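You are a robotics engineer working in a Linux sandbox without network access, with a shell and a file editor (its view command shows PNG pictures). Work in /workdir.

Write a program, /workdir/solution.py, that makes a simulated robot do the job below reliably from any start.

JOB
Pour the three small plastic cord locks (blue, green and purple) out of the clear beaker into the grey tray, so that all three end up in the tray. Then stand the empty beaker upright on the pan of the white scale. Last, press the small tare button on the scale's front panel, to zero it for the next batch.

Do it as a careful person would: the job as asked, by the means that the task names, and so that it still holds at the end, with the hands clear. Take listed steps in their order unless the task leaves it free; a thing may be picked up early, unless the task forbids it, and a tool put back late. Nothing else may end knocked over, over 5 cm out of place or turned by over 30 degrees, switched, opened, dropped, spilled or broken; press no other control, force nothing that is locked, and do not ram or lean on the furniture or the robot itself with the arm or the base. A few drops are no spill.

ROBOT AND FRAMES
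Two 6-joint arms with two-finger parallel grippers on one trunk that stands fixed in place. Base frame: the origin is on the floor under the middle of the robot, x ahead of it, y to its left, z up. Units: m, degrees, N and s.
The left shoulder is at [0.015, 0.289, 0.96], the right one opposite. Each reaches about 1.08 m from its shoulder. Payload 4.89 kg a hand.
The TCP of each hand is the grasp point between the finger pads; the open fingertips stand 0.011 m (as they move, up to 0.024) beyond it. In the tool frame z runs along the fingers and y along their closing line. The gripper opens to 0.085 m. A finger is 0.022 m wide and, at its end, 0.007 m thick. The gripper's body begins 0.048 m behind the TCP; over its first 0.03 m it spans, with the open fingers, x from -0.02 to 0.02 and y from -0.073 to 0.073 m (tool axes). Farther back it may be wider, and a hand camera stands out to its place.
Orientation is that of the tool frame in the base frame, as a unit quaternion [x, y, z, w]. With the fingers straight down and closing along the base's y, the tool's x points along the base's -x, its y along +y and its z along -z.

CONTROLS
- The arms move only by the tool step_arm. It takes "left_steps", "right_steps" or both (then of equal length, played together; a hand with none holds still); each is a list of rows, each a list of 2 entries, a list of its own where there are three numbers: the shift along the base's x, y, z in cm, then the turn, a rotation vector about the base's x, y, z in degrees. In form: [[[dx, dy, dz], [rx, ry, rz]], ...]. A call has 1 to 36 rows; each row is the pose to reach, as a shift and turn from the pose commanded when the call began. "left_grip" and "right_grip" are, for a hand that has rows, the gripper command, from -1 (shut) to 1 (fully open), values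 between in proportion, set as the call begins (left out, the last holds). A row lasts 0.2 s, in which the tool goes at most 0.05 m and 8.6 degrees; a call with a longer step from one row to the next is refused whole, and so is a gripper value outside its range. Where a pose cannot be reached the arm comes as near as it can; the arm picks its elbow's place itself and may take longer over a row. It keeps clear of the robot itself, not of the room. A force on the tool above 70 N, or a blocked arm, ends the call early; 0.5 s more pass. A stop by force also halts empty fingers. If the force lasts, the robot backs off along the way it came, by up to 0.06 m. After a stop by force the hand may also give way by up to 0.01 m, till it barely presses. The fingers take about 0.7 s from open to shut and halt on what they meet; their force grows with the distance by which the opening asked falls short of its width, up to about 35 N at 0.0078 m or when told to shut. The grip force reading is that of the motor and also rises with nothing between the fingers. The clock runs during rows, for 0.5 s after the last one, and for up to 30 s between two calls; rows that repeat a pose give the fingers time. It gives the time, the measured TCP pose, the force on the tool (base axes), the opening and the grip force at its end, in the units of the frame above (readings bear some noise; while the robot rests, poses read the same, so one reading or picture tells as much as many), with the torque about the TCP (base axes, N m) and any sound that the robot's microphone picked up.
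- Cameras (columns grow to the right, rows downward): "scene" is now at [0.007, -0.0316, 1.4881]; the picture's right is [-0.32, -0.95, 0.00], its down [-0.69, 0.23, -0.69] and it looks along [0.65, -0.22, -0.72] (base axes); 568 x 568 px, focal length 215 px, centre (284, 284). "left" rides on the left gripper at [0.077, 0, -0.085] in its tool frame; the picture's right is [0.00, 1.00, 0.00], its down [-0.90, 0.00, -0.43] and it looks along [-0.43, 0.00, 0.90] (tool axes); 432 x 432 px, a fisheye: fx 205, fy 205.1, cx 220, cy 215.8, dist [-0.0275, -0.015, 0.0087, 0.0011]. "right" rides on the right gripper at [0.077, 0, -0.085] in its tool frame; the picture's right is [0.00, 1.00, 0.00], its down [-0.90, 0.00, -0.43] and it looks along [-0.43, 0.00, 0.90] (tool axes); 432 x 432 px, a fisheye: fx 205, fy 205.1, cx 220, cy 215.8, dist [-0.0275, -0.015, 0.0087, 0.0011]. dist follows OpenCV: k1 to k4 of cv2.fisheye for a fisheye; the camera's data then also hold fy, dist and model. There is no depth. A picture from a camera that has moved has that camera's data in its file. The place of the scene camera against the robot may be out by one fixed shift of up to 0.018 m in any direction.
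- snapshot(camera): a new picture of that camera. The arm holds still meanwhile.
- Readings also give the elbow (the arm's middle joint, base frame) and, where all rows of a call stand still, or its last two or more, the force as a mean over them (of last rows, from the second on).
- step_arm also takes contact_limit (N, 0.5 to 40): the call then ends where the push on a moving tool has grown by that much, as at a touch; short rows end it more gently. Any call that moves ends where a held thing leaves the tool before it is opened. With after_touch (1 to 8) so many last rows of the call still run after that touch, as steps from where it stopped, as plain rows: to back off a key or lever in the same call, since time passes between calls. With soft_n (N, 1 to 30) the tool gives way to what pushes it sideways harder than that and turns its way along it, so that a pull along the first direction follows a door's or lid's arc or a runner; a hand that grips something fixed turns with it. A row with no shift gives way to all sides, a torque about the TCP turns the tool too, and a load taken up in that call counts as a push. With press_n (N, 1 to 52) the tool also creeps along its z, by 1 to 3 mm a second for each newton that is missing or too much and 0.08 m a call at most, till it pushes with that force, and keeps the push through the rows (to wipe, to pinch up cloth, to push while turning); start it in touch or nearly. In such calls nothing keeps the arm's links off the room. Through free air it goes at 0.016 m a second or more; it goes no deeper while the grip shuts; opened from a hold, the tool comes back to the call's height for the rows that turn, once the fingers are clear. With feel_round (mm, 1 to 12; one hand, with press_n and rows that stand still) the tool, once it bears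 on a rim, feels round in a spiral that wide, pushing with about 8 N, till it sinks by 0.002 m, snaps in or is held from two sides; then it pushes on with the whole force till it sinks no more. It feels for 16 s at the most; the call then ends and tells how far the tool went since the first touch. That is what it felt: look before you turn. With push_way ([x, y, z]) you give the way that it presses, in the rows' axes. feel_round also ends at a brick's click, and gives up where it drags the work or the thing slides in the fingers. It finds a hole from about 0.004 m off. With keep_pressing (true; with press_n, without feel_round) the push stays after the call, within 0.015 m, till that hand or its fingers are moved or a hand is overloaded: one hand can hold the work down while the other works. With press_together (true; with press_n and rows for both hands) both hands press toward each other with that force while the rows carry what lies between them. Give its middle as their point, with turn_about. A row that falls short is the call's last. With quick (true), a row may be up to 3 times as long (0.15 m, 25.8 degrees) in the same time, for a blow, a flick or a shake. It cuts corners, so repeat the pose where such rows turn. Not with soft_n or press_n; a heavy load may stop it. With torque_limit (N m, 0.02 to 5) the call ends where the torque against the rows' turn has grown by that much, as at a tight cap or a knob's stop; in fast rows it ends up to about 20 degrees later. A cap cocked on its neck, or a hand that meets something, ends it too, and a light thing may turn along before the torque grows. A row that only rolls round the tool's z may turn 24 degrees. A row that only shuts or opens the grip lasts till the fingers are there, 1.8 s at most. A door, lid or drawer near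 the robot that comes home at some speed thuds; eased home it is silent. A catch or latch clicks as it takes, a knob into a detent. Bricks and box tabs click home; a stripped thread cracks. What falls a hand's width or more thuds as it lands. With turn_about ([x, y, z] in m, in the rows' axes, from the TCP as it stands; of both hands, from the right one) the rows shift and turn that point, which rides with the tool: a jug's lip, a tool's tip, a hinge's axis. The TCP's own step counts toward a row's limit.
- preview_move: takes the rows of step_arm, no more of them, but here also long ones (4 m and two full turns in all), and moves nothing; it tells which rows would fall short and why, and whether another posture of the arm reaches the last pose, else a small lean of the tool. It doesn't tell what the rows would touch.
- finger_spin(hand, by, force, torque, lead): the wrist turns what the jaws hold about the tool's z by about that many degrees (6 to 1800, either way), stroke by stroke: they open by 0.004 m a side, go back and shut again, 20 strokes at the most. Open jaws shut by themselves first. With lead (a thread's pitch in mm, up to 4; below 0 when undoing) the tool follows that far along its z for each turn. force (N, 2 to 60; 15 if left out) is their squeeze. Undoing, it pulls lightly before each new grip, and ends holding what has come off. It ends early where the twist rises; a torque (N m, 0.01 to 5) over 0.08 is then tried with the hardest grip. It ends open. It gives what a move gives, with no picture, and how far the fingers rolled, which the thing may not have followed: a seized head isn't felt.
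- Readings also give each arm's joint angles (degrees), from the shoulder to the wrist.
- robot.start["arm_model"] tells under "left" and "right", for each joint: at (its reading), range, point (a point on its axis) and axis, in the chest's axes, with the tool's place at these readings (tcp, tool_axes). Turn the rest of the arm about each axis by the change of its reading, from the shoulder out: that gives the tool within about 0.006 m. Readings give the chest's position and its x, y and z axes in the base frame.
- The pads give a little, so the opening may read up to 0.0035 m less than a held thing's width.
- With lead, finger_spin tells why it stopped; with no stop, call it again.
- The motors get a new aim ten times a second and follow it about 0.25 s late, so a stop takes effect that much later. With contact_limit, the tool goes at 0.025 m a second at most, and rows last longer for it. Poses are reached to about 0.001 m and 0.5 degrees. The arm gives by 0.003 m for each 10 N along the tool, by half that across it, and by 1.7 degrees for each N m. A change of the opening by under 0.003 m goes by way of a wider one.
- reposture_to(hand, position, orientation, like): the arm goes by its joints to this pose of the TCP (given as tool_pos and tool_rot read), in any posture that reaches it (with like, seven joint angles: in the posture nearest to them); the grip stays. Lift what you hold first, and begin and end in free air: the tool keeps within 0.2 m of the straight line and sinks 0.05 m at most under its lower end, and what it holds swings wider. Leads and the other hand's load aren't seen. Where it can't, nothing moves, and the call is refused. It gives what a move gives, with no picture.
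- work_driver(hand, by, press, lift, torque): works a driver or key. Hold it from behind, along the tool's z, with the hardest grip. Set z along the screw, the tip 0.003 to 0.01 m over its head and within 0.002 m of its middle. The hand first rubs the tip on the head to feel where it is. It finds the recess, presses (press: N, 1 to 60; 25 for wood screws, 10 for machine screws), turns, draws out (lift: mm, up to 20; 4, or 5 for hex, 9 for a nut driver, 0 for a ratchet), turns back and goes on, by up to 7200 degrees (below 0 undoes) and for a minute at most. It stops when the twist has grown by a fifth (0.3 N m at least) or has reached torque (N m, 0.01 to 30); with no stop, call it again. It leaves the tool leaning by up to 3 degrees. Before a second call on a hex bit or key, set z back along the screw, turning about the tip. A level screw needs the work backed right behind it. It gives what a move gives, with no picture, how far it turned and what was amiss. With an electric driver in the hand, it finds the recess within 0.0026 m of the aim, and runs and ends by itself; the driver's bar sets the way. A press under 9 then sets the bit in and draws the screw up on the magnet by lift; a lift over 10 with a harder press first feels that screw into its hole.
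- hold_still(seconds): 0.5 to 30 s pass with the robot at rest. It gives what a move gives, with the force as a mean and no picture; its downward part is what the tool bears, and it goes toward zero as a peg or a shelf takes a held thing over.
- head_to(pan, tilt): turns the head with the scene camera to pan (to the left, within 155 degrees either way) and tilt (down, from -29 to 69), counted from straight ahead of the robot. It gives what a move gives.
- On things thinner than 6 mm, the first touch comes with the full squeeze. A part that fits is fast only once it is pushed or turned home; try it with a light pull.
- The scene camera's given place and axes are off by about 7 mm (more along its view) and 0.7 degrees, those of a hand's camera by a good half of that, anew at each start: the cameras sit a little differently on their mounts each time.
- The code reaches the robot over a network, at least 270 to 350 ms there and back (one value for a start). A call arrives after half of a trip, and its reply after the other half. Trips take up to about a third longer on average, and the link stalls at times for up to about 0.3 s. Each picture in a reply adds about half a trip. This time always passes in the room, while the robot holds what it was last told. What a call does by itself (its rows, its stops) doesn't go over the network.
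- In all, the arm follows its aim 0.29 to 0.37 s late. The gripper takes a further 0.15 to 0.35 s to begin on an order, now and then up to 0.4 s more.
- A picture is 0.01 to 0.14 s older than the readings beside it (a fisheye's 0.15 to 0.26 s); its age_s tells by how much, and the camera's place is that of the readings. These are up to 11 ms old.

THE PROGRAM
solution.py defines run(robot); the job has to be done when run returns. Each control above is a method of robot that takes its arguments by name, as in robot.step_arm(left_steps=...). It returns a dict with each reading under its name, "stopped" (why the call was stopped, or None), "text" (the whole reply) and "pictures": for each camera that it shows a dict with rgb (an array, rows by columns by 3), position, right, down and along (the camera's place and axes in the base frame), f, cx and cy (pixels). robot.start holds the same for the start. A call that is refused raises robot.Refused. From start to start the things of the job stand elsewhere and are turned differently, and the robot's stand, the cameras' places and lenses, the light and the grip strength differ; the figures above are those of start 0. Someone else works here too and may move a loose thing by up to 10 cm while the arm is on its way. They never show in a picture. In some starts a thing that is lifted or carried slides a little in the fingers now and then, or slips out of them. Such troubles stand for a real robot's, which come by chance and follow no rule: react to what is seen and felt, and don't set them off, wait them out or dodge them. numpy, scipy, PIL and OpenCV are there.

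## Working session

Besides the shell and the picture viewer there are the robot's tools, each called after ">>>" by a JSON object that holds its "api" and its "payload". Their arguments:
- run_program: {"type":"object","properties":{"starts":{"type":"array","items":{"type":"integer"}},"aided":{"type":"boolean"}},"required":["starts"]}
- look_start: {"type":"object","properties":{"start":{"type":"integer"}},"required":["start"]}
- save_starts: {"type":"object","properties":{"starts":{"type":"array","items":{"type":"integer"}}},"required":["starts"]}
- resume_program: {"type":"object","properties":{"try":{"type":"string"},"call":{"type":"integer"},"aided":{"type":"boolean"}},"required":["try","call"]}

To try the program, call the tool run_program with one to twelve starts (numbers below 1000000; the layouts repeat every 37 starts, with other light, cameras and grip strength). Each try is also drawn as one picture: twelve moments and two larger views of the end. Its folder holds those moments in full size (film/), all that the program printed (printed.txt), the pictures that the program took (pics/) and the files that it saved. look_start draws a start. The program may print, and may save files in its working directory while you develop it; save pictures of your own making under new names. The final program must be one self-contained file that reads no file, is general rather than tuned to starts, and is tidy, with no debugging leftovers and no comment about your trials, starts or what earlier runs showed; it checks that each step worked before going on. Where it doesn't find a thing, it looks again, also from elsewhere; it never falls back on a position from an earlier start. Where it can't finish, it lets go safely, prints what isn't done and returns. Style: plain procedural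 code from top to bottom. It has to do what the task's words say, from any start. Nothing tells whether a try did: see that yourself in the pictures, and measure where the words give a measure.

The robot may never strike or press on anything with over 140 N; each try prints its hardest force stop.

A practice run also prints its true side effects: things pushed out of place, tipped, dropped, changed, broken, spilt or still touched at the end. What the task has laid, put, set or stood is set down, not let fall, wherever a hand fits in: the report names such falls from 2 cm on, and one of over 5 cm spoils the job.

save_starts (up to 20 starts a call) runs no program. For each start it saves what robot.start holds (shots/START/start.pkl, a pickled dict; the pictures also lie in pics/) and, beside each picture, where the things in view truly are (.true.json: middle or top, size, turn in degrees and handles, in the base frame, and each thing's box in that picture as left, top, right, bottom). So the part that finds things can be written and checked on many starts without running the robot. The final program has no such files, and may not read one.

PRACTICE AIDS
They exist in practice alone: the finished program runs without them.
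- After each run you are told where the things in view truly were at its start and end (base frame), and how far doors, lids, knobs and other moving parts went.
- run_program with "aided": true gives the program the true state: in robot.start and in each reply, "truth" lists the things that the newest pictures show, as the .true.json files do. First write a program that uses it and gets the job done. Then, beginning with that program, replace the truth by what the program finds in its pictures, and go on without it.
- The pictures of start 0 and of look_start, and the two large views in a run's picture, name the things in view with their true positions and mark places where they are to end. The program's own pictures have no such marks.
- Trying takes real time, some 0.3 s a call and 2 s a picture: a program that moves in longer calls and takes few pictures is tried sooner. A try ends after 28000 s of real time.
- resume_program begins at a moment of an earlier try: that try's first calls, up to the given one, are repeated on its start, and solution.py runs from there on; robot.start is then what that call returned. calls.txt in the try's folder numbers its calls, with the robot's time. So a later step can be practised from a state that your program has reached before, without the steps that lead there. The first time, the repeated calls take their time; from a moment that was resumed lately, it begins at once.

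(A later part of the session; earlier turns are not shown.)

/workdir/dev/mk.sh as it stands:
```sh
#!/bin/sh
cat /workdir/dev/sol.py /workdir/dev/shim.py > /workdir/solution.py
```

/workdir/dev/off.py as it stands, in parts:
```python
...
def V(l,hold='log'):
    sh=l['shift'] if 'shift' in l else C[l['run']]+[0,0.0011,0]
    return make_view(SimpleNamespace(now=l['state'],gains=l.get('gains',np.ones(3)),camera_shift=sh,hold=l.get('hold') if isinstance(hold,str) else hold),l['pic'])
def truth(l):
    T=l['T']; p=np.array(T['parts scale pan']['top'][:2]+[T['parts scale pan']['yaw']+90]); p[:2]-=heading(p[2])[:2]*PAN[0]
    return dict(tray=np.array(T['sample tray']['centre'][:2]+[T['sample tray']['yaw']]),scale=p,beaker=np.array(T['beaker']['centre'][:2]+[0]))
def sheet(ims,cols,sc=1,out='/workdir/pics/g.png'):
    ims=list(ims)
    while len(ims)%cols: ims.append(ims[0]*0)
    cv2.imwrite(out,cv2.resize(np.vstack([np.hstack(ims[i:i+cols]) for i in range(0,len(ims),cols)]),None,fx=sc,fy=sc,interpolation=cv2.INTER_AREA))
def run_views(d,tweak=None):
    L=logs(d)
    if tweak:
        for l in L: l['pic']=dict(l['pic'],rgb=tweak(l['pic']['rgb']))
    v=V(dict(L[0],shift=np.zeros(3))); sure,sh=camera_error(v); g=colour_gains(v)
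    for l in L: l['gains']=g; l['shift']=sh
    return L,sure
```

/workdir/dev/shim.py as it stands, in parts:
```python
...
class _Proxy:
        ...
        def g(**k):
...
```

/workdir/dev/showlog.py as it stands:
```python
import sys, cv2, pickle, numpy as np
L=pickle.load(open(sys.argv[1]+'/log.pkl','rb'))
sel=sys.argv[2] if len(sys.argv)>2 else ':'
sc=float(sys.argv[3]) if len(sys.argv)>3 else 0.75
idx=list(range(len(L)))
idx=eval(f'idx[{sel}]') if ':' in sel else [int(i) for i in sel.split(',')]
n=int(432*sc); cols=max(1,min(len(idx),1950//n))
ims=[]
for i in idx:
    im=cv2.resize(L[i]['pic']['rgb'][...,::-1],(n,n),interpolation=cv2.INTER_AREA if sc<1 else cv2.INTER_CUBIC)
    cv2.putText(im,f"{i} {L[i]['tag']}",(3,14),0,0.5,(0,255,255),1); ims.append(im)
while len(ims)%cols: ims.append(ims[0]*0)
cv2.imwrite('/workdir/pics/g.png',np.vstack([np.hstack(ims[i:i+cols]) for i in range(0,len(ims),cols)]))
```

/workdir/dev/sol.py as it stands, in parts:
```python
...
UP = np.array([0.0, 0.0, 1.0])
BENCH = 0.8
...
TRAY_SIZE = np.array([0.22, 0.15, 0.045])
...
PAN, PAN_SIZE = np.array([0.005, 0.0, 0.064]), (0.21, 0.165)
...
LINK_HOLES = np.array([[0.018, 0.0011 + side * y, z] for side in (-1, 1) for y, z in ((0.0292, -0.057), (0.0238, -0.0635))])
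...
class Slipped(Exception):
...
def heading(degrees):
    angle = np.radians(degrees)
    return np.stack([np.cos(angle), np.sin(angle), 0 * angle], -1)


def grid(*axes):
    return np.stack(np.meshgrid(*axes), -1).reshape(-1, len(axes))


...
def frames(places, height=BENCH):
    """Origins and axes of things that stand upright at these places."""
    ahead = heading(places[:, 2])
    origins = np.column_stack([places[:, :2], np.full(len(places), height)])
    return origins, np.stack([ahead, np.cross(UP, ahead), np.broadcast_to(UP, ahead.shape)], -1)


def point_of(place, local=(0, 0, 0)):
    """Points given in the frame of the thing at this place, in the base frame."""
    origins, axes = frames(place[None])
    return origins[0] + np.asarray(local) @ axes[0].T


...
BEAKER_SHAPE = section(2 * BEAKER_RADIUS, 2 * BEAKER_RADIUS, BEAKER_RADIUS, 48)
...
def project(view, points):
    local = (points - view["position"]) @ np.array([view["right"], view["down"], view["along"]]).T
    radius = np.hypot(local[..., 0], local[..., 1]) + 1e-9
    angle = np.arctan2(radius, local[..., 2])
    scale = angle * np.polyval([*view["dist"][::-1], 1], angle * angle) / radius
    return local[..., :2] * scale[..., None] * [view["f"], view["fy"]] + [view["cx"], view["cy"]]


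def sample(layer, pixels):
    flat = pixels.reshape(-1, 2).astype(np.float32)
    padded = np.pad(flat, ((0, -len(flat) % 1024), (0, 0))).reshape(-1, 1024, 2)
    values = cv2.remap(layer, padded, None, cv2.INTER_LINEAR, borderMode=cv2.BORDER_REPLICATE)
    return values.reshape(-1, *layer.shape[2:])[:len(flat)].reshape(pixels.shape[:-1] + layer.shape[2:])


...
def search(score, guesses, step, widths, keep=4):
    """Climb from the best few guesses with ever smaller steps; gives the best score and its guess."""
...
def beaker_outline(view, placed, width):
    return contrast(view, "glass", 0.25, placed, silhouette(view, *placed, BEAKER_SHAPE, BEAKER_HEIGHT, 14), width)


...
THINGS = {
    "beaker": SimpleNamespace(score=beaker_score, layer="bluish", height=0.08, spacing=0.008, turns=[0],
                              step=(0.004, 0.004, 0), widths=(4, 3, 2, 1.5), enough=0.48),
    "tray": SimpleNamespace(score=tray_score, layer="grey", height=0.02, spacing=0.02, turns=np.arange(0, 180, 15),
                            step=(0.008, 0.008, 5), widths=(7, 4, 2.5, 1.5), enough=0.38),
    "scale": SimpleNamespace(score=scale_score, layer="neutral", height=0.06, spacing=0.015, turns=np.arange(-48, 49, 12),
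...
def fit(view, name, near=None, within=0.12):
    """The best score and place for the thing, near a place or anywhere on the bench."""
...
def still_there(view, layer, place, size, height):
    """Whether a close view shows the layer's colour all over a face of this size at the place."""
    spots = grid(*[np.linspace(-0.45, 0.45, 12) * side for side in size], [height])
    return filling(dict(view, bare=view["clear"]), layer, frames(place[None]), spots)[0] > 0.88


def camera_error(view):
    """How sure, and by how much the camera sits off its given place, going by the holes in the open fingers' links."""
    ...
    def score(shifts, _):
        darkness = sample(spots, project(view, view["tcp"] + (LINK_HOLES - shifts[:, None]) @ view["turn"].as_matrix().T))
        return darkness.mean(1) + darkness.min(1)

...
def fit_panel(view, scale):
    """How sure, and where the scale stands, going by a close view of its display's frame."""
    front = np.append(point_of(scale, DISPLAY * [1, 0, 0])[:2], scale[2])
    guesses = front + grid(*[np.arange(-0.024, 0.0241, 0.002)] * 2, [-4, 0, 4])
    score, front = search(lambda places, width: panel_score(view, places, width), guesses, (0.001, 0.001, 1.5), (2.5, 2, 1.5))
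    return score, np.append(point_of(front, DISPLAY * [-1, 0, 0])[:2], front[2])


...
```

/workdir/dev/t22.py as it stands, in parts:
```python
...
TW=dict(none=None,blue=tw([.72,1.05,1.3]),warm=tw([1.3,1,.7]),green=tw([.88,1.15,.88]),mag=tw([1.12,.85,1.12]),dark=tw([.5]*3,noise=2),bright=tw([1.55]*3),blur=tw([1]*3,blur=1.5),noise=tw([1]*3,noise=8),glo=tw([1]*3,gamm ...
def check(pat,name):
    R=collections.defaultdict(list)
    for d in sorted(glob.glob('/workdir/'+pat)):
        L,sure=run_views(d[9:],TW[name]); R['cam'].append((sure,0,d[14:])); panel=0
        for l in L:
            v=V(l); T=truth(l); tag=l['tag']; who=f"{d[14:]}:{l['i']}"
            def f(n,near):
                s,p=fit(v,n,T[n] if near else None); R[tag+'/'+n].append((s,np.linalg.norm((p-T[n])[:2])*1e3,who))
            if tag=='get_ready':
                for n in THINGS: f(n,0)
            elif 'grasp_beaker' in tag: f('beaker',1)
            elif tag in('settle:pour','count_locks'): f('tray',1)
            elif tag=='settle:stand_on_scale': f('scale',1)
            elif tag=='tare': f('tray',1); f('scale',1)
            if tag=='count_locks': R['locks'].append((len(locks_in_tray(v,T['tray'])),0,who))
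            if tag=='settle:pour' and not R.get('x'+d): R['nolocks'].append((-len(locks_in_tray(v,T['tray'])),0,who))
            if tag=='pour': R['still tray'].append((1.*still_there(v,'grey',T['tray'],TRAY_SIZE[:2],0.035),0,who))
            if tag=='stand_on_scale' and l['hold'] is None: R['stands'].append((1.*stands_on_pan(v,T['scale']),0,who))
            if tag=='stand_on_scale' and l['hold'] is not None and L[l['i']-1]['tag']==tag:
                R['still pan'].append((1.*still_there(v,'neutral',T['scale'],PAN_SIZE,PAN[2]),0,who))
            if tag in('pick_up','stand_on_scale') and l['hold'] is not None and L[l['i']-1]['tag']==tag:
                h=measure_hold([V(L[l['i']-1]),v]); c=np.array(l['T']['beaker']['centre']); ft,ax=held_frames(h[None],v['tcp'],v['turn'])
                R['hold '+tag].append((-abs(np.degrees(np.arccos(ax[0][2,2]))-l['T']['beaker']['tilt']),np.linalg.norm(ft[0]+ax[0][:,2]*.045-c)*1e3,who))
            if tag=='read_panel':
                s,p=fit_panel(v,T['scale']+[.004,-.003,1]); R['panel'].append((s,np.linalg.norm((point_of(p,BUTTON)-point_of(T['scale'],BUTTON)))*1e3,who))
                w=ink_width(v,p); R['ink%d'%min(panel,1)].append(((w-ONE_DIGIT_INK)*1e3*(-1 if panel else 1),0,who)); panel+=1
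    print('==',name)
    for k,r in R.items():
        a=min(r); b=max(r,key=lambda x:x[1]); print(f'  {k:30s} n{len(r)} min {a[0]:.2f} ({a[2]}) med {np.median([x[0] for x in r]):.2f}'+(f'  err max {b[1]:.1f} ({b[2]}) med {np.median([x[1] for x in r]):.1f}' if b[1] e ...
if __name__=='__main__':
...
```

```bash
cd /workdir && cat >> dev/t22.py <<'E'
E
sed -i "s|        a=min(r); b=max(r,key=lambda x:x\[1\]); print|        a=min(r); b=max(r,key=lambda x:x[1])\n        if BRIEF and a[0]>=LIM(k) and b[1]<(5 if k=='panel' or 'grasp' in k else 12): continue\n        print|" dev/t22.py && sed -i "s|^def check|BRIEF=1\ndef LIM(k): return {'cam':.85,'nolocks':0,'locks':3,'still tray':1,'still pan':1,'stands':1,'panel':.55,'ink0':2,'ink1':2}.get(k,-15 if 'hold' in k else THINGS[k.split('/')[1]].enough+.06 if '/' in k else 0)\ndef check|" dev/t22.py && (OMP_NUM_THREADS=1 python dev/t22.py 'runs/010_*' blue warm green mag dark > /tmp/a.txt & OMP_NUM_THREADS=1 python dev/t22.py 'runs/010_*' bright blur noise glo ghi > /tmp/b.txt; wait); cat /tmp/a.txt /tmp/b.txt
```

```text
== blue
== warm
  grasp_beaker/beaker            n15 min 0.50 (010_start31:2) med 0.69  err max 2.5 (010_start32:2) med 1.0
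== green
== mag
== dark
  hold pick_up                   n13 min -15.04 (010_start13:7) med -1.77  err max 3.2 (010_start12:4) med 1.3
== bright
  get_ready/beaker               n12 min 0.46 (010_start35:0) med 0.67  err max 6.0 (010_start23:0) med 2.1
  settle:grasp_beaker/beaker     n15 min 0.46 (010_start12:1) med 0.67  err max 3.2 (010_start13:8) med 1.8
  grasp_beaker/beaker            n15 min 0.28 (010_start31:2) med 0.56  err max 5.5 (010_start33:2) med 1.6
  hold stand_on_scale            n12 min -21.13 (010_start13:17) med -3.45  err max 15.2 (010_start13:17) med 1.8
== blur
  cam                            n12 min 0.56 (010_start12) med 0.68
  get_ready/scale                n12 min 0.40 (010_start13:0) med 0.45  err max 9.1 (010_start13:0) med 4.8
  panel                          n24 min 0.40 (010_start13:21) med 0.49  err max 3.8 (010_start35:14) med 1.9
== noise
== glo
  cam                            n12 min 0.80 (010_start12) med 1.09
  get_ready/scale                n12 min 0.37 (010_start13:0) med 0.44  err max 9.3 (010_start13:0) med 5.4
  settle:grasp_beaker/beaker     n15 min 0.47 (010_start32:1) med 0.51  err max 5.9 (010_start33:1) med 2.8
  grasp_beaker/beaker            n15 min 0.53 (010_start32:2) med 0.57  err max 9.3 (010_start32:2) med 1.1
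  settle:stand_on_scale/scale    n12 min 0.41 (010_start13:15) med 0.45  err max 5.1 (010_start35:8) med 2.5
  panel                          n24 min 0.53 (010_start12:13) med 0.66  err max 3.3 (010_start32:14) med 1.6
== ghi
  hold pick_up                   n13 min -15.04 (010_start13:7) med -1.88  err max 3.3 (010_start33:4) med 2.3
  settle:pour/tray               n12 min 0.36 (010_start23:5) med 0.67  err max 4.5 (010_start0:5) med 2.5
  count_locks/tray               n12 min 0.36 (010_start23:7) med 0.61  err max 19.4 (010_start23:7) med 3.0
```

```bash
cd /workdir && sh dev/mk.sh && cat > dev/summ.sh <<'E'
#!/bin/sh
cd /workdir
for d in $1; do echo "$(basename $d) $(awk '/^    camera_error/{printf "cam %s ",$2} /^    colour_gains/{printf "%s%s%s ",$2,$3,$4} /^    fit (beaker|tray|scale)/{printf "%s%s ",substr($2,1,1),substr($3,2)} /^    fit_panel/{printf "p%s ",substr($2,2)} /^    ink/{printf "i%s ",$2*1000} /^    still/{printf "st%s ",$3} /^    measure/{printf "h%s,%s ",substr($2,2)*1000,$4+0} /^    locks/{printf "L%d ",NF-1} /^    stands/{printf "%s ",$2} /click/{printf "click "} /left the tool/{printf "SLIP "}' $d/notes.txt)"; done
E
sh dev/summ.sh 'runs/011_start10[1-3]'
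```

```text
011_start101 cam 1.56 b.83 t.72 s.54 b.71 b.73 h43.5,-14 t.57 st1.00 t.57 L3 s.51 h40.5,-18 st1.00 True t.75 s.55 p.77 i27 click p.78 i18.5 
011_start102 cam 1.41 b.88 t.67 s.55 b.75 b.75 h40.5,-10 t.58 st1.00 t.50 L3 s.47 h43.5,-14 st0.97 True t.66 s.53 p.78 i26.5 click p.83 i18.5 
011_start103 cam 1.08 b.71 t.59 s.49 b.67 b.71 h40.5,-10 t.60 st1.00 t.62 L3 s.50 h40.5,-8 st0.99 True t.71 s.52 p.71 i27 click p.68 i19 
```

>>> {"api": "run_program", "payload": {"starts": [108,248,258,263,213,243,201,217,272,245,267,202], "aided": true}}

```text
start 108: the program ran to its end; ended at 94 s after 48 calls; force stops 0; side effects: none; picture: runs/016_start108/film.png
truly, at the start (base frame, m): beaker middle [0.68, 0.149, 0.845], turned -90.0 degrees; sample tray middle [0.691, -0.085, 0.823], turned 170.0 degrees; cord lock middle [0.662, 0.15, 0.809], turned -92.0 degrees; cord lock middle [0.68, 0.15, 0.809], turned -90.0 degrees; cord lock middle [0.698, 0.15, 0.809], turned -88.0 degrees; parts scale pan top [1.009, -0.052, 0.864], turned -82.0 degrees; computer power button middle [0.608, 0.318, 0.923], slid to -0.0 (shut 0.0, open 0.003); computer middle [0.838, 0.36, 1.012], turned -90.0 degrees
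truly, at the end (base frame, m): beaker middle [0.991, -0.058, 0.909], turned -90.0 degrees; sample tray middle [0.691, -0.085, 0.823], turned 170.0 degrees; cord lock middle [0.706, -0.138, 0.813], turned -60.0 degrees; cord lock middle [0.669, -0.101, 0.81], turned -9.0 degrees; cord lock middle [0.668, -0.132, 0.81], turned 174.0 degrees; parts scale pan top [1.009, -0.052, 0.864], turned -82.0 degrees; computer power button middle [0.608, 0.318, 0.923], slid to -0.0 (shut 0.0, open 0.003); log sheet middle [0.83, -0.35, 0.8]
truly, parts that move: computer power button slides from 0 (shut) to 3 (open) mm: -0 at the start, -0 to -0 on the way, -0 at the end; parts scale tare button slides from 0 (shut) to 3 (open) mm: -0 at the start, -0 to 2.6 on the way, -0 at the end; computer bench fourth door turns from 0 (shut) to 100 (open) degrees: 0 at the start, 0 to 0 on the way, 0 at the end
Done: the cord locks are in the tray, the beaker stands on the scale and the scale reads zero.
pics 15 cpu 4

start 248: the program ran to its end; ended at 93 s after 48 calls; force stops 0; side effects: none; picture: runs/016_start248/film.png
truly, at the start (base frame, m): beaker middle [0.63, 0.149, 0.845], turned -90.0 degrees; sample tray middle [0.647, -0.088, 0.823], turned -116.0 degrees; cord lock middle [0.612, 0.15, 0.809], turned -92.0 degrees; cord lock middle [0.63, 0.15, 0.809], turned -90.0 degrees; cord lock middle [0.648, 0.15, 0.809], turned -88.0 degrees; parts scale pan top [0.959, -0.052, 0.864], turned -82.0 degrees; computer power button middle [0.558, 0.318, 0.923], slid to -0.0 (shut 0.0, open 0.003); computer middle [0.788, 0.36, 1.012], turned -90.0 degrees
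truly, at the end (base frame, m): beaker middle [0.935, -0.057, 0.909], turned -92.0 degrees; sample tray middle [0.647, -0.088, 0.823], turned -116.0 degrees; cord lock middle [0.6, -0.149, 0.81], turned -173.0 degrees; cord lock middle [0.58, -0.122, 0.813], turned -155.0 degrees; cord lock middle [0.606, -0.104, 0.81], turned -161.0 degrees; parts scale pan top [0.959, -0.052, 0.864], turned -82.0 degrees; computer power button middle [0.558, 0.318, 0.923], slid to -0.0 (shut 0.0, open 0.003); log sheet middle [0.78, -0.35, 0.8]
truly, parts that move: computer power button slides from 0 (shut) to 3 (open) mm: -0 at the start, -0 to -0 on the way, -0 at the end; parts scale tare button slides from 0 (shut) to 3 (open) mm: -0 at the start, -0 to 2.7 on the way, -0 at the end; computer bench fourth door turns from 0 (shut) to 100 (open) degrees: 0 at the start, 0 to 0 on the way, 0 at the end
Done: the cord locks are in the tray, the beaker stands on the scale and the scale reads zero.
pics 15 cpu 4

start 258: the program ran to its end; ended at 93 s after 48 calls; force stops 0; side effects: none; picture: runs/016_start258/film.png
truly, at the start (base frame, m): beaker middle [0.63, 0.149, 0.845], turned -90.0 degrees; sample tray middle [0.674, -0.104, 0.822], turned 94.0 degrees; cord lock middle [0.612, 0.15, 0.809], turned -92.0 degrees; cord lock middle [0.63, 0.15, 0.809], turned -90.0 degrees; cord lock middle [0.648, 0.15, 0.809], turned -88.0 degrees; parts scale pan top [0.959, -0.052, 0.864], turned -82.0 degrees; computer power button middle [0.558, 0.318, 0.923], slid to -0.0 (shut 0.0, open 0.003); computer middle [0.788, 0.36, 1.012], turned -90.0 degrees
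truly, at the end (base frame, m): beaker middle [0.938, -0.058, 0.909], turned -88.0 degrees; sample tray middle [0.674, -0.104, 0.822], turned 94.0 degrees; cord lock middle [0.625, -0.19, 0.809], turned -177.0 degrees; cord lock middle [0.62, -0.127, 0.809], turned 148.0 degrees; cord lock middle [0.644, -0.14, 0.815], turned 148.0 degrees; parts scale pan top [0.959, -0.052, 0.864], turned -82.0 degrees; computer power button middle [0.558, 0.318, 0.923], slid to -0.0 (shut 0.0, open 0.003); log sheet middle [0.78, -0.35, 0.8]
truly, parts that move: computer power button slides from 0 (shut) to 3 (open) mm: -0 at the start, -0 to -0 on the way, -0 at the end; parts scale tare button slides from 0 (shut) to 3 (open) mm: -0 at the start, -0 to 2.7 on the way, -0 at the end; computer bench fourth door turns from 0 (shut) to 100 (open) degrees: 0 at the start, 0 to 0 on the way, 0 at the end
Done: the cord locks are in the tray, the beaker stands on the scale and the scale reads zero.
pics 15 cpu 4

start 263: the program ran to its end; ended at 92 s after 48 calls; force stops 0; side effects: none; picture: runs/016_start263/film.png
truly, at the start (base frame, m): beaker middle [0.68, 0.199, 0.845], turned -90.0 degrees; sample tray middle [0.686, -0.059, 0.823], turned -106.0 degrees; cord lock middle [0.662, 0.2, 0.809], turned -92.0 degrees; cord lock middle [0.68, 0.2, 0.809], turned -90.0 degrees; cord lock middle [0.698, 0.2, 0.809], turned -88.0 degrees; parts scale pan top [1.009, -0.002, 0.864], turned -82.0 degrees; computer power button middle [0.608, 0.368, 0.923], slid to -0.0 (shut 0.0, open 0.003); computer middle [0.838, 0.41, 1.012], turned -90.0 degrees
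truly, at the end (base frame, m): beaker middle [0.988, -0.008, 0.909], turned -85.0 degrees; sample tray middle [0.686, -0.059, 0.823], turned -106.0 degrees; cord lock middle [0.643, -0.112, 0.81], turned 117.0 degrees; cord lock middle [0.663, -0.067, 0.813], turned 169.0 degrees; cord lock middle [0.676, -0.129, 0.81], turned -147.0 degrees; parts scale pan top [1.009, -0.002, 0.864], turned -82.0 degrees; computer power button middle [0.608, 0.368, 0.923], slid to -0.0 (shut 0.0, open 0.003); log sheet middle [0.83, -0.3, 0.8]
truly, parts that move: computer power button slides from 0 (shut) to 3 (open) mm: -0 at the start, -0 to -0 on the way, -0 at the end; parts scale tare button slides from 0 (shut) to 3 (open) mm: -0 at the start, -0 to 2.7 on the way, -0 at the end; computer bench fourth door turns from 0 (shut) to 100 (open) degrees: 0 at the start, 0 to 0 on the way, 0 at the end
Done: the cord locks are in the tray, the beaker stands on the scale and the scale reads zero.
pics 15 cpu 3

start 213: the program ran to its end; ended at 93 s after 48 calls; force stops 0; side effects: none; picture: runs/016_start213/film.png
truly, at the start (base frame, m): beaker middle [0.63, 0.099, 0.845], turned -90.0 degrees; sample tray middle [0.645, -0.132, 0.823], turned -59.0 degrees; cord lock middle [0.612, 0.1, 0.809], turned -92.0 degrees; cord lock middle [0.63, 0.1, 0.809], turned -90.0 degrees; cord lock middle [0.648, 0.1, 0.809], turned -88.0 degrees; parts scale pan top [0.959, -0.102, 0.864], turned -82.0 degrees; computer power button middle [0.558, 0.268, 0.923], slid to -0.0 (shut 0.0, open 0.003); computer middle [0.788, 0.31, 1.012], turned -90.0 degrees; log sheet middle [0.78, -0.4, 0.8]
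truly, at the end (base frame, m): beaker middle [0.942, -0.109, 0.909], turned -99.0 degrees; sample tray middle [0.645, -0.132, 0.823], turned -59.0 degrees; cord lock middle [0.606, -0.176, 0.81], turned -155.0 degrees; cord lock middle [0.639, -0.168, 0.81], turned -70.0 degrees; cord lock middle [0.619, -0.145, 0.81], turned -106.0 degrees; parts scale pan top [0.959, -0.102, 0.864], turned -82.0 degrees; computer power button middle [0.558, 0.268, 0.923], slid to -0.0 (shut 0.0, open 0.003); log sheet middle [0.78, -0.4, 0.8]; pull tester up button middle [0.614, 0.597, 0.954], slid to -0.0 (shut 0.0, open 0.003)
truly, parts that move: computer power button slides from 0 (shut) to 3 (open) mm: -0 at the start, -0 to -0 on the way, -0 at the end; pull tester up button slides from 0 (shut) to 3 (open) mm: -0 at the start, -0 to -0 on the way, -0 at the end; parts scale tare button slides from 0 (shut) to 3 (open) mm: -0 at the start, -0 to 2.6 on the way, -0 at the end; computer bench fourth door turns from 0 (shut) to 100 (open) degrees: 0 at the start, 0 to 0 on the way, 0 at the end
Done: the cord locks are in the tray, the beaker stands on the scale and the scale reads zero.
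pics 15 cpu 3

start 243: the program ran to its end; ended at 93 s after 48 calls; force stops 0; side effects: none; picture: runs/016_start243/film.png
truly, at the start (base frame, m): beaker middle [0.63, 0.199, 0.845], turned -90.0 degrees; sample tray middle [0.634, -0.049, 0.823], turned 42.0 degrees; cord lock middle [0.612, 0.2, 0.809], turned -92.0 degrees; cord lock middle [0.63, 0.2, 0.809], turned -90.0 degrees; cord lock middle [0.648, 0.2, 0.809], turned -88.0 degrees; parts scale pan top [0.959, -0.002, 0.864], turned -82.0 degrees; computer power button middle [0.558, 0.368, 0.923], slid to -0.0 (shut 0.0, open 0.003); computer middle [0.788, 0.41, 1.012], turned -90.0 degrees
truly, at the end (base frame, m): beaker middle [0.936, -0.008, 0.909], turned -89.0 degrees; sample tray middle [0.634, -0.049, 0.823], turned 42.0 degrees; cord lock middle [0.603, -0.108, 0.81], turned 86.0 degrees; cord lock middle [0.655, -0.101, 0.81], turned -8.0 degrees; cord lock middle [0.595, -0.082, 0.81], turned 174.0 degrees; parts scale pan top [0.959, -0.002, 0.864], turned -82.0 degrees; computer power button middle [0.558, 0.368, 0.923], slid to -0.0 (shut 0.0, open 0.003); log sheet middle [0.78, -0.3, 0.8]
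truly, parts that move: computer power button slides from 0 (shut) to 3 (open) mm: -0 at the start, -0 to -0 on the way, -0 at the end; parts scale tare button slides from 0 (shut) to 3 (open) mm: -0 at the start, -0 to 2.6 on the way, -0 at the end; computer bench fourth door turns from 0 (shut) to 100 (open) degrees: 0 at the start, 0 to 0 on the way, 0 at the end
Done: the cord locks are in the tray, the beaker stands on the scale and the scale reads zero.
pics 15 cpu 4

start 201: the program ran to its end; ended at 119 s after 64 calls; force stops 0; side effects: none; picture: runs/016_start201/film.png
truly, at the start (base frame, m): beaker middle [0.63, 0.149, 0.845], turned -90.0 degrees; sample tray middle [0.672, -0.093, 0.822], turned 39.0 degrees; cord lock middle [0.612, 0.15, 0.809], turned -92.0 degrees; cord lock middle [0.63, 0.15, 0.809], turned -90.0 degrees; cord lock middle [0.648, 0.15, 0.809], turned -88.0 degrees; parts scale pan top [0.959, -0.052, 0.864], turned -82.0 degrees; computer power button middle [0.558, 0.318, 0.923], slid to -0.0 (shut 0.0, open 0.003); computer middle [0.788, 0.36, 1.012], turned -90.0 degrees
truly, at the end (base frame, m): beaker middle [0.94, -0.054, 0.909], turned -93.0 degrees; sample tray middle [0.672, -0.093, 0.822], turned 39.0 degrees; cord lock middle [0.654, -0.188, 0.812], turned -124.0 degrees; cord lock middle [0.651, -0.128, 0.809], turned -119.0 degrees; cord lock middle [0.624, -0.121, 0.812], turned -111.0 degrees; parts scale pan top [0.959, -0.052, 0.864], turned -82.0 degrees; computer power button middle [0.558, 0.318, 0.923], slid to -0.0 (shut 0.0, open 0.003); log sheet middle [0.78, -0.35, 0.8]
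truly, parts that move: computer power button slides from 0 (shut) to 3 (open) mm: -0 at the start, -0 to -0 on the way, -0 at the end; parts scale tare button slides from 0 (shut) to 3 (open) mm: -0 at the start, -0 to 2.7 on the way, -0 at the end; computer bench fourth door turns from 0 (shut) to 100 (open) degrees: 0 at the start, 0 to 0 on the way, 0 at the end
Done: the cord locks are in the tray, the beaker stands on the scale and the scale reads zero.
pics 19 cpu 4

start 217: the program ran to its end; ended at 94 s after 48 calls; force stops 0; side effects: none; picture: runs/016_start217/film.png
truly, at the start (base frame, m): beaker middle [0.63, 0.199, 0.845], turned -90.0 degrees; sample tray middle [0.651, -0.054, 0.822], turned 70.0 degrees; cord lock middle [0.612, 0.2, 0.809], turned -92.0 degrees; cord lock middle [0.63, 0.2, 0.809], turned -90.0 degrees; cord lock middle [0.648, 0.2, 0.809], turned -88.0 degrees; parts scale pan top [0.959, -0.002, 0.864], turned -82.0 degrees; computer power button middle [0.558, 0.368, 0.923], slid to -0.0 (shut 0.0, open 0.003); computer middle [0.788, 0.41, 1.012], turned -90.0 degrees; log sheet middle [0.78, -0.3, 0.8]
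truly, at the end (base frame, m): beaker middle [0.939, -0.008, 0.909], turned -90.0 degrees; sample tray middle [0.651, -0.054, 0.822], turned 70.0 degrees; cord lock middle [0.623, -0.127, 0.809], turned -177.0 degrees; cord lock middle [0.654, -0.12, 0.809], turned -76.0 degrees; cord lock middle [0.623, -0.101, 0.812], turned -131.0 degrees; parts scale pan top [0.959, -0.002, 0.864], turned -82.0 degrees; computer power button middle [0.558, 0.368, 0.923], slid to -0.0 (shut 0.0, open 0.003); log sheet middle [0.78, -0.3, 0.8]
truly, parts that move: computer power button slides from 0 (shut) to 3 (open) mm: -0 at the start, -0 to -0 on the way, -0 at the end; parts scale tare button slides from 0 (shut) to 3 (open) mm: -0 at the start, -0 to 2.5 on the way, -0 at the end; computer bench fourth door turns from 0 (shut) to 100 (open) degrees: 0 at the start, 0 to 0 on the way, 0 at the end
Done: the cord locks are in the tray, the beaker stands on the scale and the scale reads zero.
pics 15 cpu 3

start 272: the program ran to its end; ended at 96 s after 48 calls; force stops 0; side effects: none; picture: runs/016_start272/film.png
truly, at the start (base frame, m): beaker middle [0.68, 0.149, 0.845], turned -90.0 degrees; sample tray middle [0.698, -0.088, 0.823], turned -22.0 degrees; cord lock middle [0.662, 0.15, 0.809], turned -92.0 degrees; cord lock middle [0.68, 0.15, 0.809], turned -90.0 degrees; cord lock middle [0.698, 0.15, 0.809], turned -88.0 degrees; parts scale pan top [1.009, -0.052, 0.864], turned -82.0 degrees; computer power button middle [0.608, 0.318, 0.923], slid to -0.0 (shut 0.0, open 0.003); computer middle [0.838, 0.36, 1.012], turned -90.0 degrees
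truly, at the end (base frame, m): beaker middle [0.99, -0.058, 0.909], turned -94.0 degrees; sample tray middle [0.698, -0.088, 0.823], turned -22.0 degrees; cord lock middle [0.694, -0.153, 0.818], turned 178.0 degrees; cord lock middle [0.665, -0.129, 0.81], turned -124.0 degrees; cord lock middle [0.691, -0.119, 0.814], turned 133.0 degrees; parts scale pan top [1.009, -0.052, 0.864], turned -82.0 degrees; computer power button middle [0.608, 0.318, 0.923], slid to -0.0 (shut 0.0, open 0.003); log sheet middle [0.83, -0.35, 0.8]
truly, parts that move: computer power button slides from 0 (shut) to 3 (open) mm: -0 at the start, -0 to -0 on the way, -0 at the end; parts scale tare button slides from 0 (shut) to 3 (open) mm: -0 at the start, -0 to 2.6 on the way, -0 at the end; computer bench fourth door turns from 0 (shut) to 100 (open) degrees: 0 at the start, 0 to 0 on the way, 0 at the end
Done: the cord locks are in the tray, the beaker stands on the scale and the scale reads zero.
pics 15 cpu 3

start 245: the program ran to its end; ended at 93 s after 48 calls; force stops 0; side effects: none; picture: runs/016_start245/film.png
truly, at the start (base frame, m): beaker middle [0.68, 0.199, 0.845], turned -90.0 degrees; sample tray middle [0.727, -0.023, 0.822], turned 89.0 degrees; cord lock middle [0.662, 0.2, 0.809], turned -92.0 degrees; cord lock middle [0.68, 0.2, 0.809], turned -90.0 degrees; cord lock middle [0.698, 0.2, 0.809], turned -88.0 degrees; parts scale pan top [1.009, -0.002, 0.864], turned -82.0 degrees; computer power button middle [0.608, 0.368, 0.923], slid to -0.0 (shut 0.0, open 0.003)
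truly, at the end (base frame, m): beaker middle [0.984, -0.004, 0.909], turned -86.0 degrees; sample tray middle [0.727, -0.023, 0.822], turned 89.0 degrees; cord lock middle [0.74, -0.105, 0.809], turned 75.0 degrees; cord lock middle [0.717, -0.083, 0.809], turned 20.0 degrees; cord lock middle [0.719, -0.063, 0.812], turned -172.0 degrees; parts scale pan top [1.009, -0.002, 0.864], turned -82.0 degrees; computer power button middle [0.608, 0.368, 0.923], slid to -0.0 (shut 0.0, open 0.003); log sheet middle [0.83, -0.3, 0.8]
truly, parts that move: computer power button slides from 0 (shut) to 3 (open) mm: -0 at the start, -0 to -0 on the way, -0 at the end; parts scale tare button slides from 0 (shut) to 3 (open) mm: -0 at the start, -0 to 2.6 on the way, -0 at the end; computer bench fourth door turns from 0 (shut) to 100 (open) degrees: 0 at the start, 0 to 0 on the way, 0 at the end
Done: the cord locks are in the tray, the beaker stands on the scale and the scale reads zero.
pics 15 cpu 3

start 267: the program ran to its end; ended at 97 s after 48 calls; force stops 0; side effects: none; picture: runs/016_start267/film.png
truly, at the start (base frame, m): beaker middle [0.58, 0.149, 0.845], turned -90.0 degrees; sample tray middle [0.629, -0.109, 0.822], turned -2.0 degrees; cord lock middle [0.562, 0.15, 0.809], turned -92.0 degrees; cord lock middle [0.58, 0.15, 0.809], turned -90.0 degrees; cord lock middle [0.598, 0.15, 0.809], turned -88.0 degrees; parts scale pan top [0.909, -0.052, 0.864], turned -82.0 degrees; computer power button middle [0.508, 0.318, 0.923], slid to -0.0 (shut 0.0, open 0.003); computer middle [0.738, 0.36, 1.012], turned -90.0 degrees
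truly, at the end (base frame, m): beaker middle [0.887, -0.055, 0.909], turned -90.0 degrees; sample tray middle [0.629, -0.109, 0.822], turned -2.0 degrees; cord lock middle [0.585, -0.159, 0.818], turned 85.0 degrees; cord lock middle [0.629, -0.165, 0.809], turned -1.0 degrees; cord lock middle [0.651, -0.148, 0.809], turned -36.0 degrees; parts scale pan top [0.909, -0.052, 0.864], turned -82.0 degrees; computer power button middle [0.508, 0.318, 0.923], slid to -0.0 (shut 0.0, open 0.003); log sheet middle [0.73, -0.35, 0.8]; pull tester up button middle [0.564, 0.647, 0.954], slid to -0.0 (shut 0.0, open 0.003); computer middle [0.738, 0.36, 1.012], turned -90.0 degrees
truly, parts that move: computer power button slides from 0 (shut) to 3 (open) mm: -0 at the start, -0 to -0 on the way, -0 at the end; pull tester up button slides from 0 (shut) to 3 (open) mm: -0 at the start, -0 to -0 on the way, -0 at the end; parts scale tare button slides from 0 (shut) to 3 (open) mm: -0 at the start, -0 to 2.6 on the way, -0 at the end; computer bench fourth door turns from 0 (shut) to 100 (open) degrees: 0 at the start, 0 to 0 on the way, 0 at the end
Done: the cord locks are in the tray, the beaker stands on the scale and the scale reads zero.
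pics 15 cpu 3

start 202: the program ran to its end; ended at 91 s after 48 calls; force stops 0; side effects: none; picture: runs/016_start202/film.png
truly, at the start (base frame, m): beaker middle [0.63, 0.099, 0.845], turned -90.0 degrees; sample tray middle [0.659, -0.144, 0.822], turned 84.0 degrees; cord lock middle [0.612, 0.1, 0.809], turned -92.0 degrees; cord lock middle [0.63, 0.1, 0.809], turned -90.0 degrees; cord lock middle [0.648, 0.1, 0.809], turned -88.0 degrees; parts scale pan top [0.959, -0.102, 0.864], turned -82.0 degrees; computer power button middle [0.558, 0.268, 0.923], slid to -0.0 (shut 0.0, open 0.003); computer middle [0.788, 0.31, 1.012], turned -90.0 degrees
truly, at the end (base frame, m): beaker middle [0.937, -0.106, 0.909], turned -91.0 degrees; sample tray middle [0.659, -0.144, 0.822], turned 84.0 degrees; cord lock middle [0.624, -0.185, 0.812], turned -159.0 degrees; cord lock middle [0.658, -0.189, 0.812], turned -64.0 degrees; cord lock middle [0.619, -0.136, 0.809], turned -86.0 degrees; parts scale pan top [0.959, -0.102, 0.864], turned -82.0 degrees; computer power button middle [0.558, 0.268, 0.923], slid to -0.0 (shut 0.0, open 0.003); log sheet middle [0.78, -0.4, 0.8]; pull tester up button middle [0.614, 0.597, 0.954], slid to -0.0 (shut 0.0, open 0.003)
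truly, parts that move: computer power button slides from 0 (shut) to 3 (open) mm: -0 at the start, -0 to -0 on the way, -0 at the end; pull tester up button slides from 0 (shut) to 3 (open) mm: -0 at the start, -0 to -0 on the way, -0 at the end; parts scale tare button slides from 0 (shut) to 3 (open) mm: -0 at the start, -0 to 2.6 on the way, -0 at the end; computer bench fourth door turns from 0 (shut) to 100 (open) degrees: 0 at the start, 0 to 0 on the way, 0 at the end
Done: the cord locks are in the tray, the beaker stands on the scale and the scale reads zero.
pics 15 cpu 3
```

```bash
cd /workdir && sh dev/summ.sh 'runs/016_*'; grep -A1 -E "in hand" runs/016_start201/notes.txt | grep -E "in hand|measure" | tr -s ' ' | tr '\n' ';'; python dev/showlog.py runs/016_start263 2,6,7,11,13,14 0.75; cp pics/g.png pics/g1.png; python dev/showlog.py runs/016_start201 2,4,11,15,17,18 0.75; python -c "
import cv2,numpy as np
cv2.imwrite('pics/g.png',np.vstack([cv2.imread('pics/g1.png'),cv2.imread('pics/g.png')]))"
```

```text
016_start108 cam 1.27 [1.42,0.98,0.8] b.84 t.58 s.52 b.75 b.77 h42,-12 t.59 st1.00 t.57 L3 s.49 h45,-8 st1.00 True t.63 s.54 p.75 i27 click p.75 i19 
016_start201 cam 0.75 [0.99,1.01,1.0] b.82 t.65 s.49 b.74 b.75 h69,-8 b.73 b.78 h42,-12 t.57 st1.00 t.56 L3 s.49 h45,-16 st1.00 True t.69 s.55 p.60 i26.5 click p.62 i19 
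016_start202 cam 1.25 [0.95,0.99,1.07] b.87 t.70 s.51 b.77 b.74 h43.5,-14 t.59 st1.00 t.59 L3 s.49 h43.5,-12 st1.00 True t.71 s.53 p.69 i26.5 click p.69 i19 
016_start213 cam 1.10 [1.05,1.0,0.96] b.88 t.63 s.55 b.75 b.70 h42,-12 t.59 st1.00 t.59 L3 s.49 h43.5,-10 st1.00 True t.69 s.54 p.77 i27.5 click p.76 i18.5 
016_start217 cam 0.77 [1.09,0.97,0.96] b.80 t.73 s.53 b.71 b.69 h42,-12 t.63 st1.00 t.62 L3 s.49 h36,-10 st0.98 True t.72 s.49 p.60 i26.5 click p.57 i18.5 
016_start243 cam 0.94 [0.99,1.01,1.01] b.77 t.70 s.53 b.68 b.74 h40.5,-10 t.62 st1.00 t.61 L3 s.48 h42,-12 st0.99 True t.66 s.47 p.61 i26.5 click p.63 i19 
016_start245 cam 1.52 [1.04,0.99,0.98] b.83 t.74 s.56 b.69 b.73 h43.5,-10 t.63 st1.00 t.63 L3 s.48 h43.5,-10 st1.00 True t.72 s.51 p.84 i26.5 click p.82 i18.5 
016_start248 cam 1.32 [0.97,1.0,1.04] b.87 t.71 s.51 b.76 b.74 h42,-10 t.63 st1.00 t.64 L3 s.49 h45,-16 st1.00 True t.73 s.54 p.72 i26.5 click p.74 i19 
016_start258 cam 1.03 [0.98,0.99,1.03] b.83 t.68 s.50 b.77 b.72 h40.5,-12 t.57 st0.99 t.56 L3 s.49 h40.5,-12 st1.00 True t.70 s.50 p.67 i26.5 click p.69 i18.5 
016_start263 cam 1.32 [0.98,1.02,1.01] b.80 t.68 s.54 b.68 b.76 h40.5,-10 t.52 st1.00 t.52 L3 s.49 h43.5,-12 st1.00 True t.64 s.50 p.78 i27 click p.81 i19 
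016_start267 cam 1.47 [0.97,1.01,1.02] b.75 t.79 s.53 b.72 b.79 h43.5,-10 t.54 st1.00 t.56 L3 s.49 h45,-12 st0.99 True t.82 s.51 p.82 i26.5 click p.78 i19 
016_start272 cam 1.47 [1.0,0.97,1.04] b.85 t.66 s.53 b.78 b.75 h43.5,-12 t.62 st1.00 t.63 L3 s.51 h45,-12 st1.00 True t.66 s.55 p.79 i27 click p.75 i18.5 
 in hand [-0.025, 0.0, 0.009] tilt 6; in hand [-0.025, -0.0, 0.01] tilt 13; measure_hold [0.069, 0.004, -8.0]; in hand [0.002, 0.0, -0.002] tilt 9; in hand [0.003, 0.0, -0.002] tilt 18; measure_hold [0.042, 0.0, -12.0]; in hand [-0.002, -0.0, -0.003] tilt 75; in hand [-0.001, 0.0, -0.003] tilt 84; in hand [0.001, 0.0, -0.002] tilt 74; in hand [0.002, -0.0, -0.004] tilt 31; in hand [0.002, -0.0, -0.003] tilt 3; in hand [0.001, 0.0, -0.003] tilt 13; measure_hold [0.045, 0.0, -16.0];
```

View /workdir/pics/g.png

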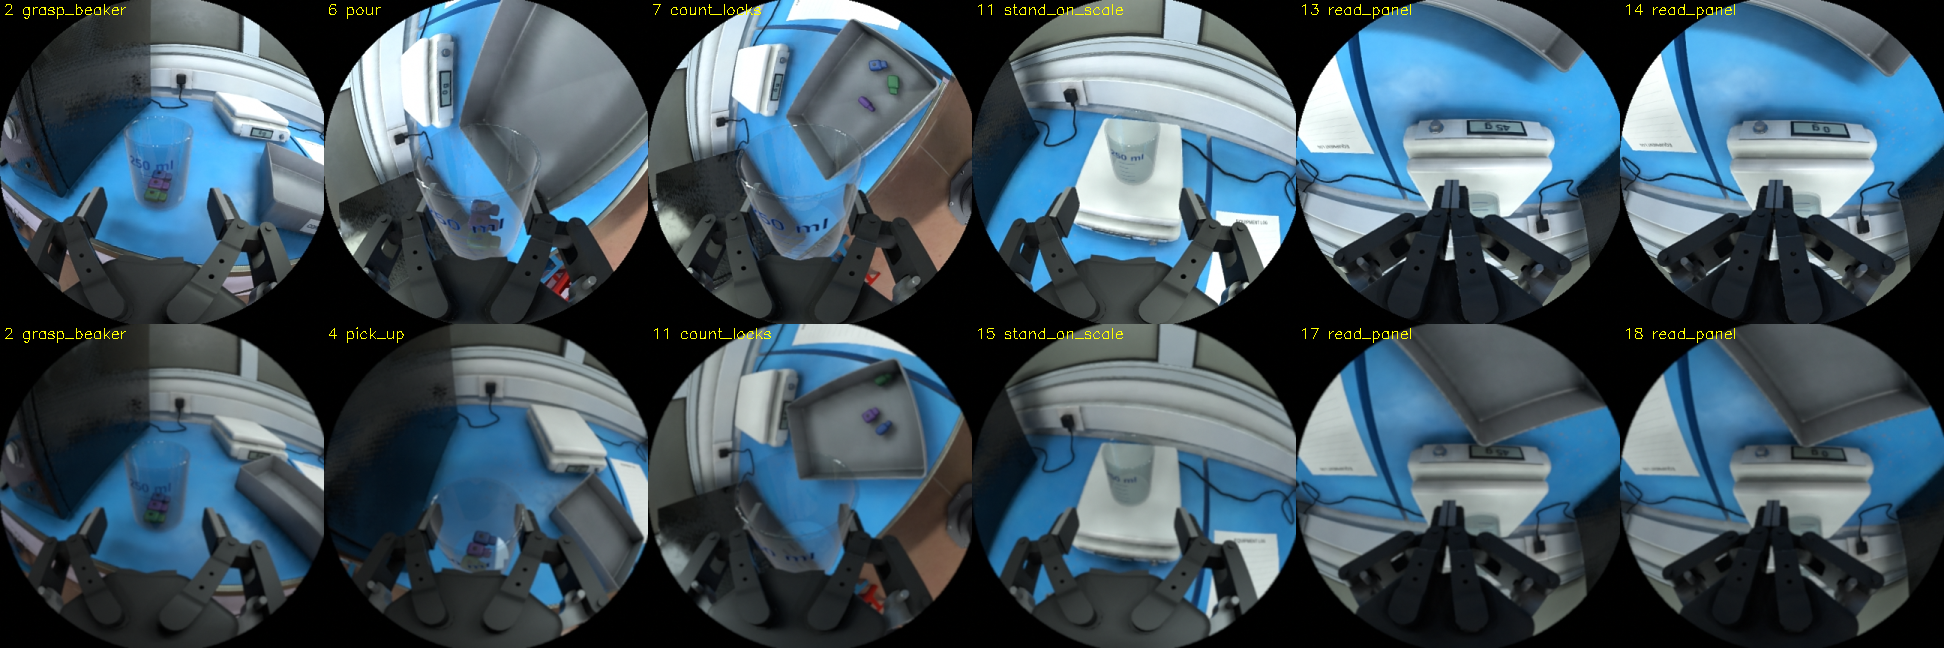

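```bash
cd /workdir && cat > dev/t23.py <<'E'
import sys; sys.path.insert(0,'/workdir/dev')
from off import *
import sol, collections
R=collections.defaultdict(list); rng=np.random.default_rng(1)
H=sol.LINK_HOLES.copy()
for d in sorted(glob.glob('/workdir/runs/016_*')):
    L,sure=run_views(d[9:])
    for l in L:
        v=V(l); T=truth(l); tag=l['tag']
        if tag=='get_ready':
            for off in ([0,0.02,0],[0,0,0.03],[0,-0.022,0.01]):
                sol.LINK_HOLES=H+off; R['cam false'].append(camera_error(v)[0])
            sol.LINK_HOLES=H
            for n in THINGS:
                for k in range(4):
                    p=T[n]+np.append(heading(rng.uniform(0,360))[:2]*0.3,0); s,q=fit(v,n,p)
                    if np.linalg.norm((q-T[n])[:2])>0.04: R[n+' false'].append(s)
        if tag=='read_panel':
            for k in range(5):
                s,p=fit_panel(v,T['scale']+np.append(heading(rng.uniform(0,360))[:2]*rng.uniform(.04,.1),0))
                R['panel false' if np.linalg.norm((p-T['scale'])[:2])>.006 else 'panel far true'].append(s)
        if tag=='pour':
            for dist in (.02,.03,.04,.06,.1):
                R['still tray %.2f'%dist].append(np.mean([still_there(v,'grey',T['tray']+np.append(heading(a)[:2]*dist,0),TRAY_SIZE[:2],0.035) for a in range(0,360,30)]))
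        if tag=='stand_on_scale' and l['hold'] is not None and L[l['i']-1]['tag']==tag:
            for dist in (.02,.03,.04,.06,.1):
                R['still pan %.2f'%dist].append(np.mean([still_there(v,'neutral',T['scale']+np.append(heading(a)[:2]*dist,0),PAN_SIZE,PAN[2]) for a in range(0,360,30)]))
        if tag=='settle:stand_on_scale':
            spots = point_of(T['scale'], PAN + grid(np.arange(-0.072, 0.073, 0.006), np.arange(-0.048, 0.049, 0.006), [0])) * [1, 1, 0]
            R['stands false'].append(search(lambda places, width: beaker_outline(v, frames(places, BENCH + PAN[2]), width), spots,(0.003, 0.003, 0), (4, 3, 2))[0])
        if tag=='stand_on_scale' and l['hold'] is None:
            spots = point_of(T['scale'], PAN + grid(np.arange(-0.072, 0.073, 0.006), np.arange(-0.048, 0.049, 0.006), [0])) * [1, 1, 0]
            R['stands true'].append(search(lambda places, width: beaker_outline(v, frames(places, BENCH + PAN[2]), width), spots,(0.003, 0.003, 0), (4, 3, 2))[0])
for k,r in R.items(): print(k,len(r),np.round(np.percentile(r,[0,50,90,100]),2))
E
python dev/t23.py
```

```text
cam false 36 [0.17 0.28 0.4  0.44]
beaker false 48 [0.   0.23 0.57 0.64]
tray false 48 [0.   0.06 0.16 0.24]
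scale false 48 [0.   0.17 0.27 0.28]
still tray 0.02 12 [1. 1. 1. 1.]
still tray 0.03 12 [0.83 0.92 1.   1.  ]
still tray 0.04 12 [0.33 0.67 0.75 0.92]
still tray 0.06 12 [0.17 0.33 0.66 0.75]
still tray 0.10 12 [0.   0.   0.24 0.25]
stands false 12 [0.24 0.3  0.33 0.34]
still pan 0.02 12 [1. 1. 1. 1.]
still pan 0.03 12 [0.75 0.83 0.92 0.92]
still pan 0.04 12 [0.58 0.75 0.75 0.75]
still pan 0.06 12 [0.33 0.42 0.42 0.5 ]
still pan 0.10 12 [0.25 0.25 0.25 0.25]
stands true 12 [0.74 0.83 0.85 0.87]
panel false 119 [0.01 0.1  0.28 0.34]
panel far true 1 [0.74 0.74 0.74 0.74]
```

```bash
cd /workdir && cat > dev/t24.py <<'E'
import sys; sys.path.insert(0,'/workdir/dev')
from off import *
out=[]; allr=[]
for d in sorted(glob.glob('/workdir/runs/016_*')):
    L,sure=run_views(d[9:])
    for l in L:
        if l['tag']!='get_ready' and 'grasp_beaker' not in l['tag']: continue
        v=V(l); T=truth(l); th=THINGS['beaker']
        g=grid(np.arange(.4,1.15,.008),np.arange(-.5,.4,.008),[0]); g=g[np.linalg.norm((g-T['beaker'])[:,:2],axis=1)>.07]
        g=g[sample(v['bluish'],project(v,frames(g,BENCH+.08)[0]))>=.5]
        s,p=search(lambda pl,w:th.score(v,pl,w)*(np.linalg.norm((pl-T['beaker'])[:,:2],axis=1)>.05),g,th.step,th.widths,6)
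        allr.append((s,l['tag'],p.round(2).tolist()))
        im=l['pic']['rgb'][...,::-1].copy()
        for q in project(v,point_of(p,np.vstack([BEAKER_SHAPE[0],BEAKER_SHAPE[0]+UP*.089]))): cv2.circle(im,tuple(np.round(q).astype(int).tolist()),1,(0,0,255),-1)
        cv2.putText(im,f'{s:.2f}',(3,24),0,1,(0,255,255),2); out.append((s,len(out),im))
for r in sorted(allr,reverse=True)[:24]: print(round(r[0],2),*r[1:],end='; ')
sheet([o[2] for o in sorted(out,reverse=True)[:24:2]],6,.75)
E
python dev/t24.py
```

```text
0.65 get_ready [0.57, 0.41, 0.0]; 0.64 get_ready [0.56, 0.42, 0.0]; 0.49 grasp_beaker [0.79, -0.13, 0.0]; 0.45 grasp_beaker [0.81, -0.09, 0.0]; 0.45 grasp_beaker [0.76, -0.16, 0.0]; 0.44 get_ready [0.56, 0.42, 0.0]; 0.43 get_ready [0.83, -0.47, 0.0]; 0.41 get_ready [0.97, -0.48, 0.0]; 0.4 get_ready [0.87, -0.48, 0.0]; 0.39 get_ready [0.79, -0.48, 0.0]; 0.39 grasp_beaker [0.76, -0.25, 0.0]; 0.39 settle:grasp_beaker [0.76, -0.01, 0.0]; 0.38 grasp_beaker [0.76, -0.11, 0.0]; 0.37 get_ready [0.88, -0.42, 0.0]; 0.37 get_ready [0.99, -0.11, 0.0]; 0.37 settle:grasp_beaker [0.82, -0.14, 0.0]; 0.36 settle:grasp_beaker [0.82, -0.14, 0.0]; 0.36 get_ready [0.98, -0.11, 0.0]; 0.36 grasp_beaker [0.77, -0.11, 0.0]; 0.35 settle:grasp_beaker [0.6, 0.34, 0.0]; 0.34 get_ready [0.99, -0.2, 0.0]; 0.34 settle:grasp_beaker [0.56, 0.33, 0.0]; 0.34 grasp_beaker [0.76, -0.09, 0.0]; 0.34 settle:grasp_beaker [0.56, 0.32, 0.0]; 
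```

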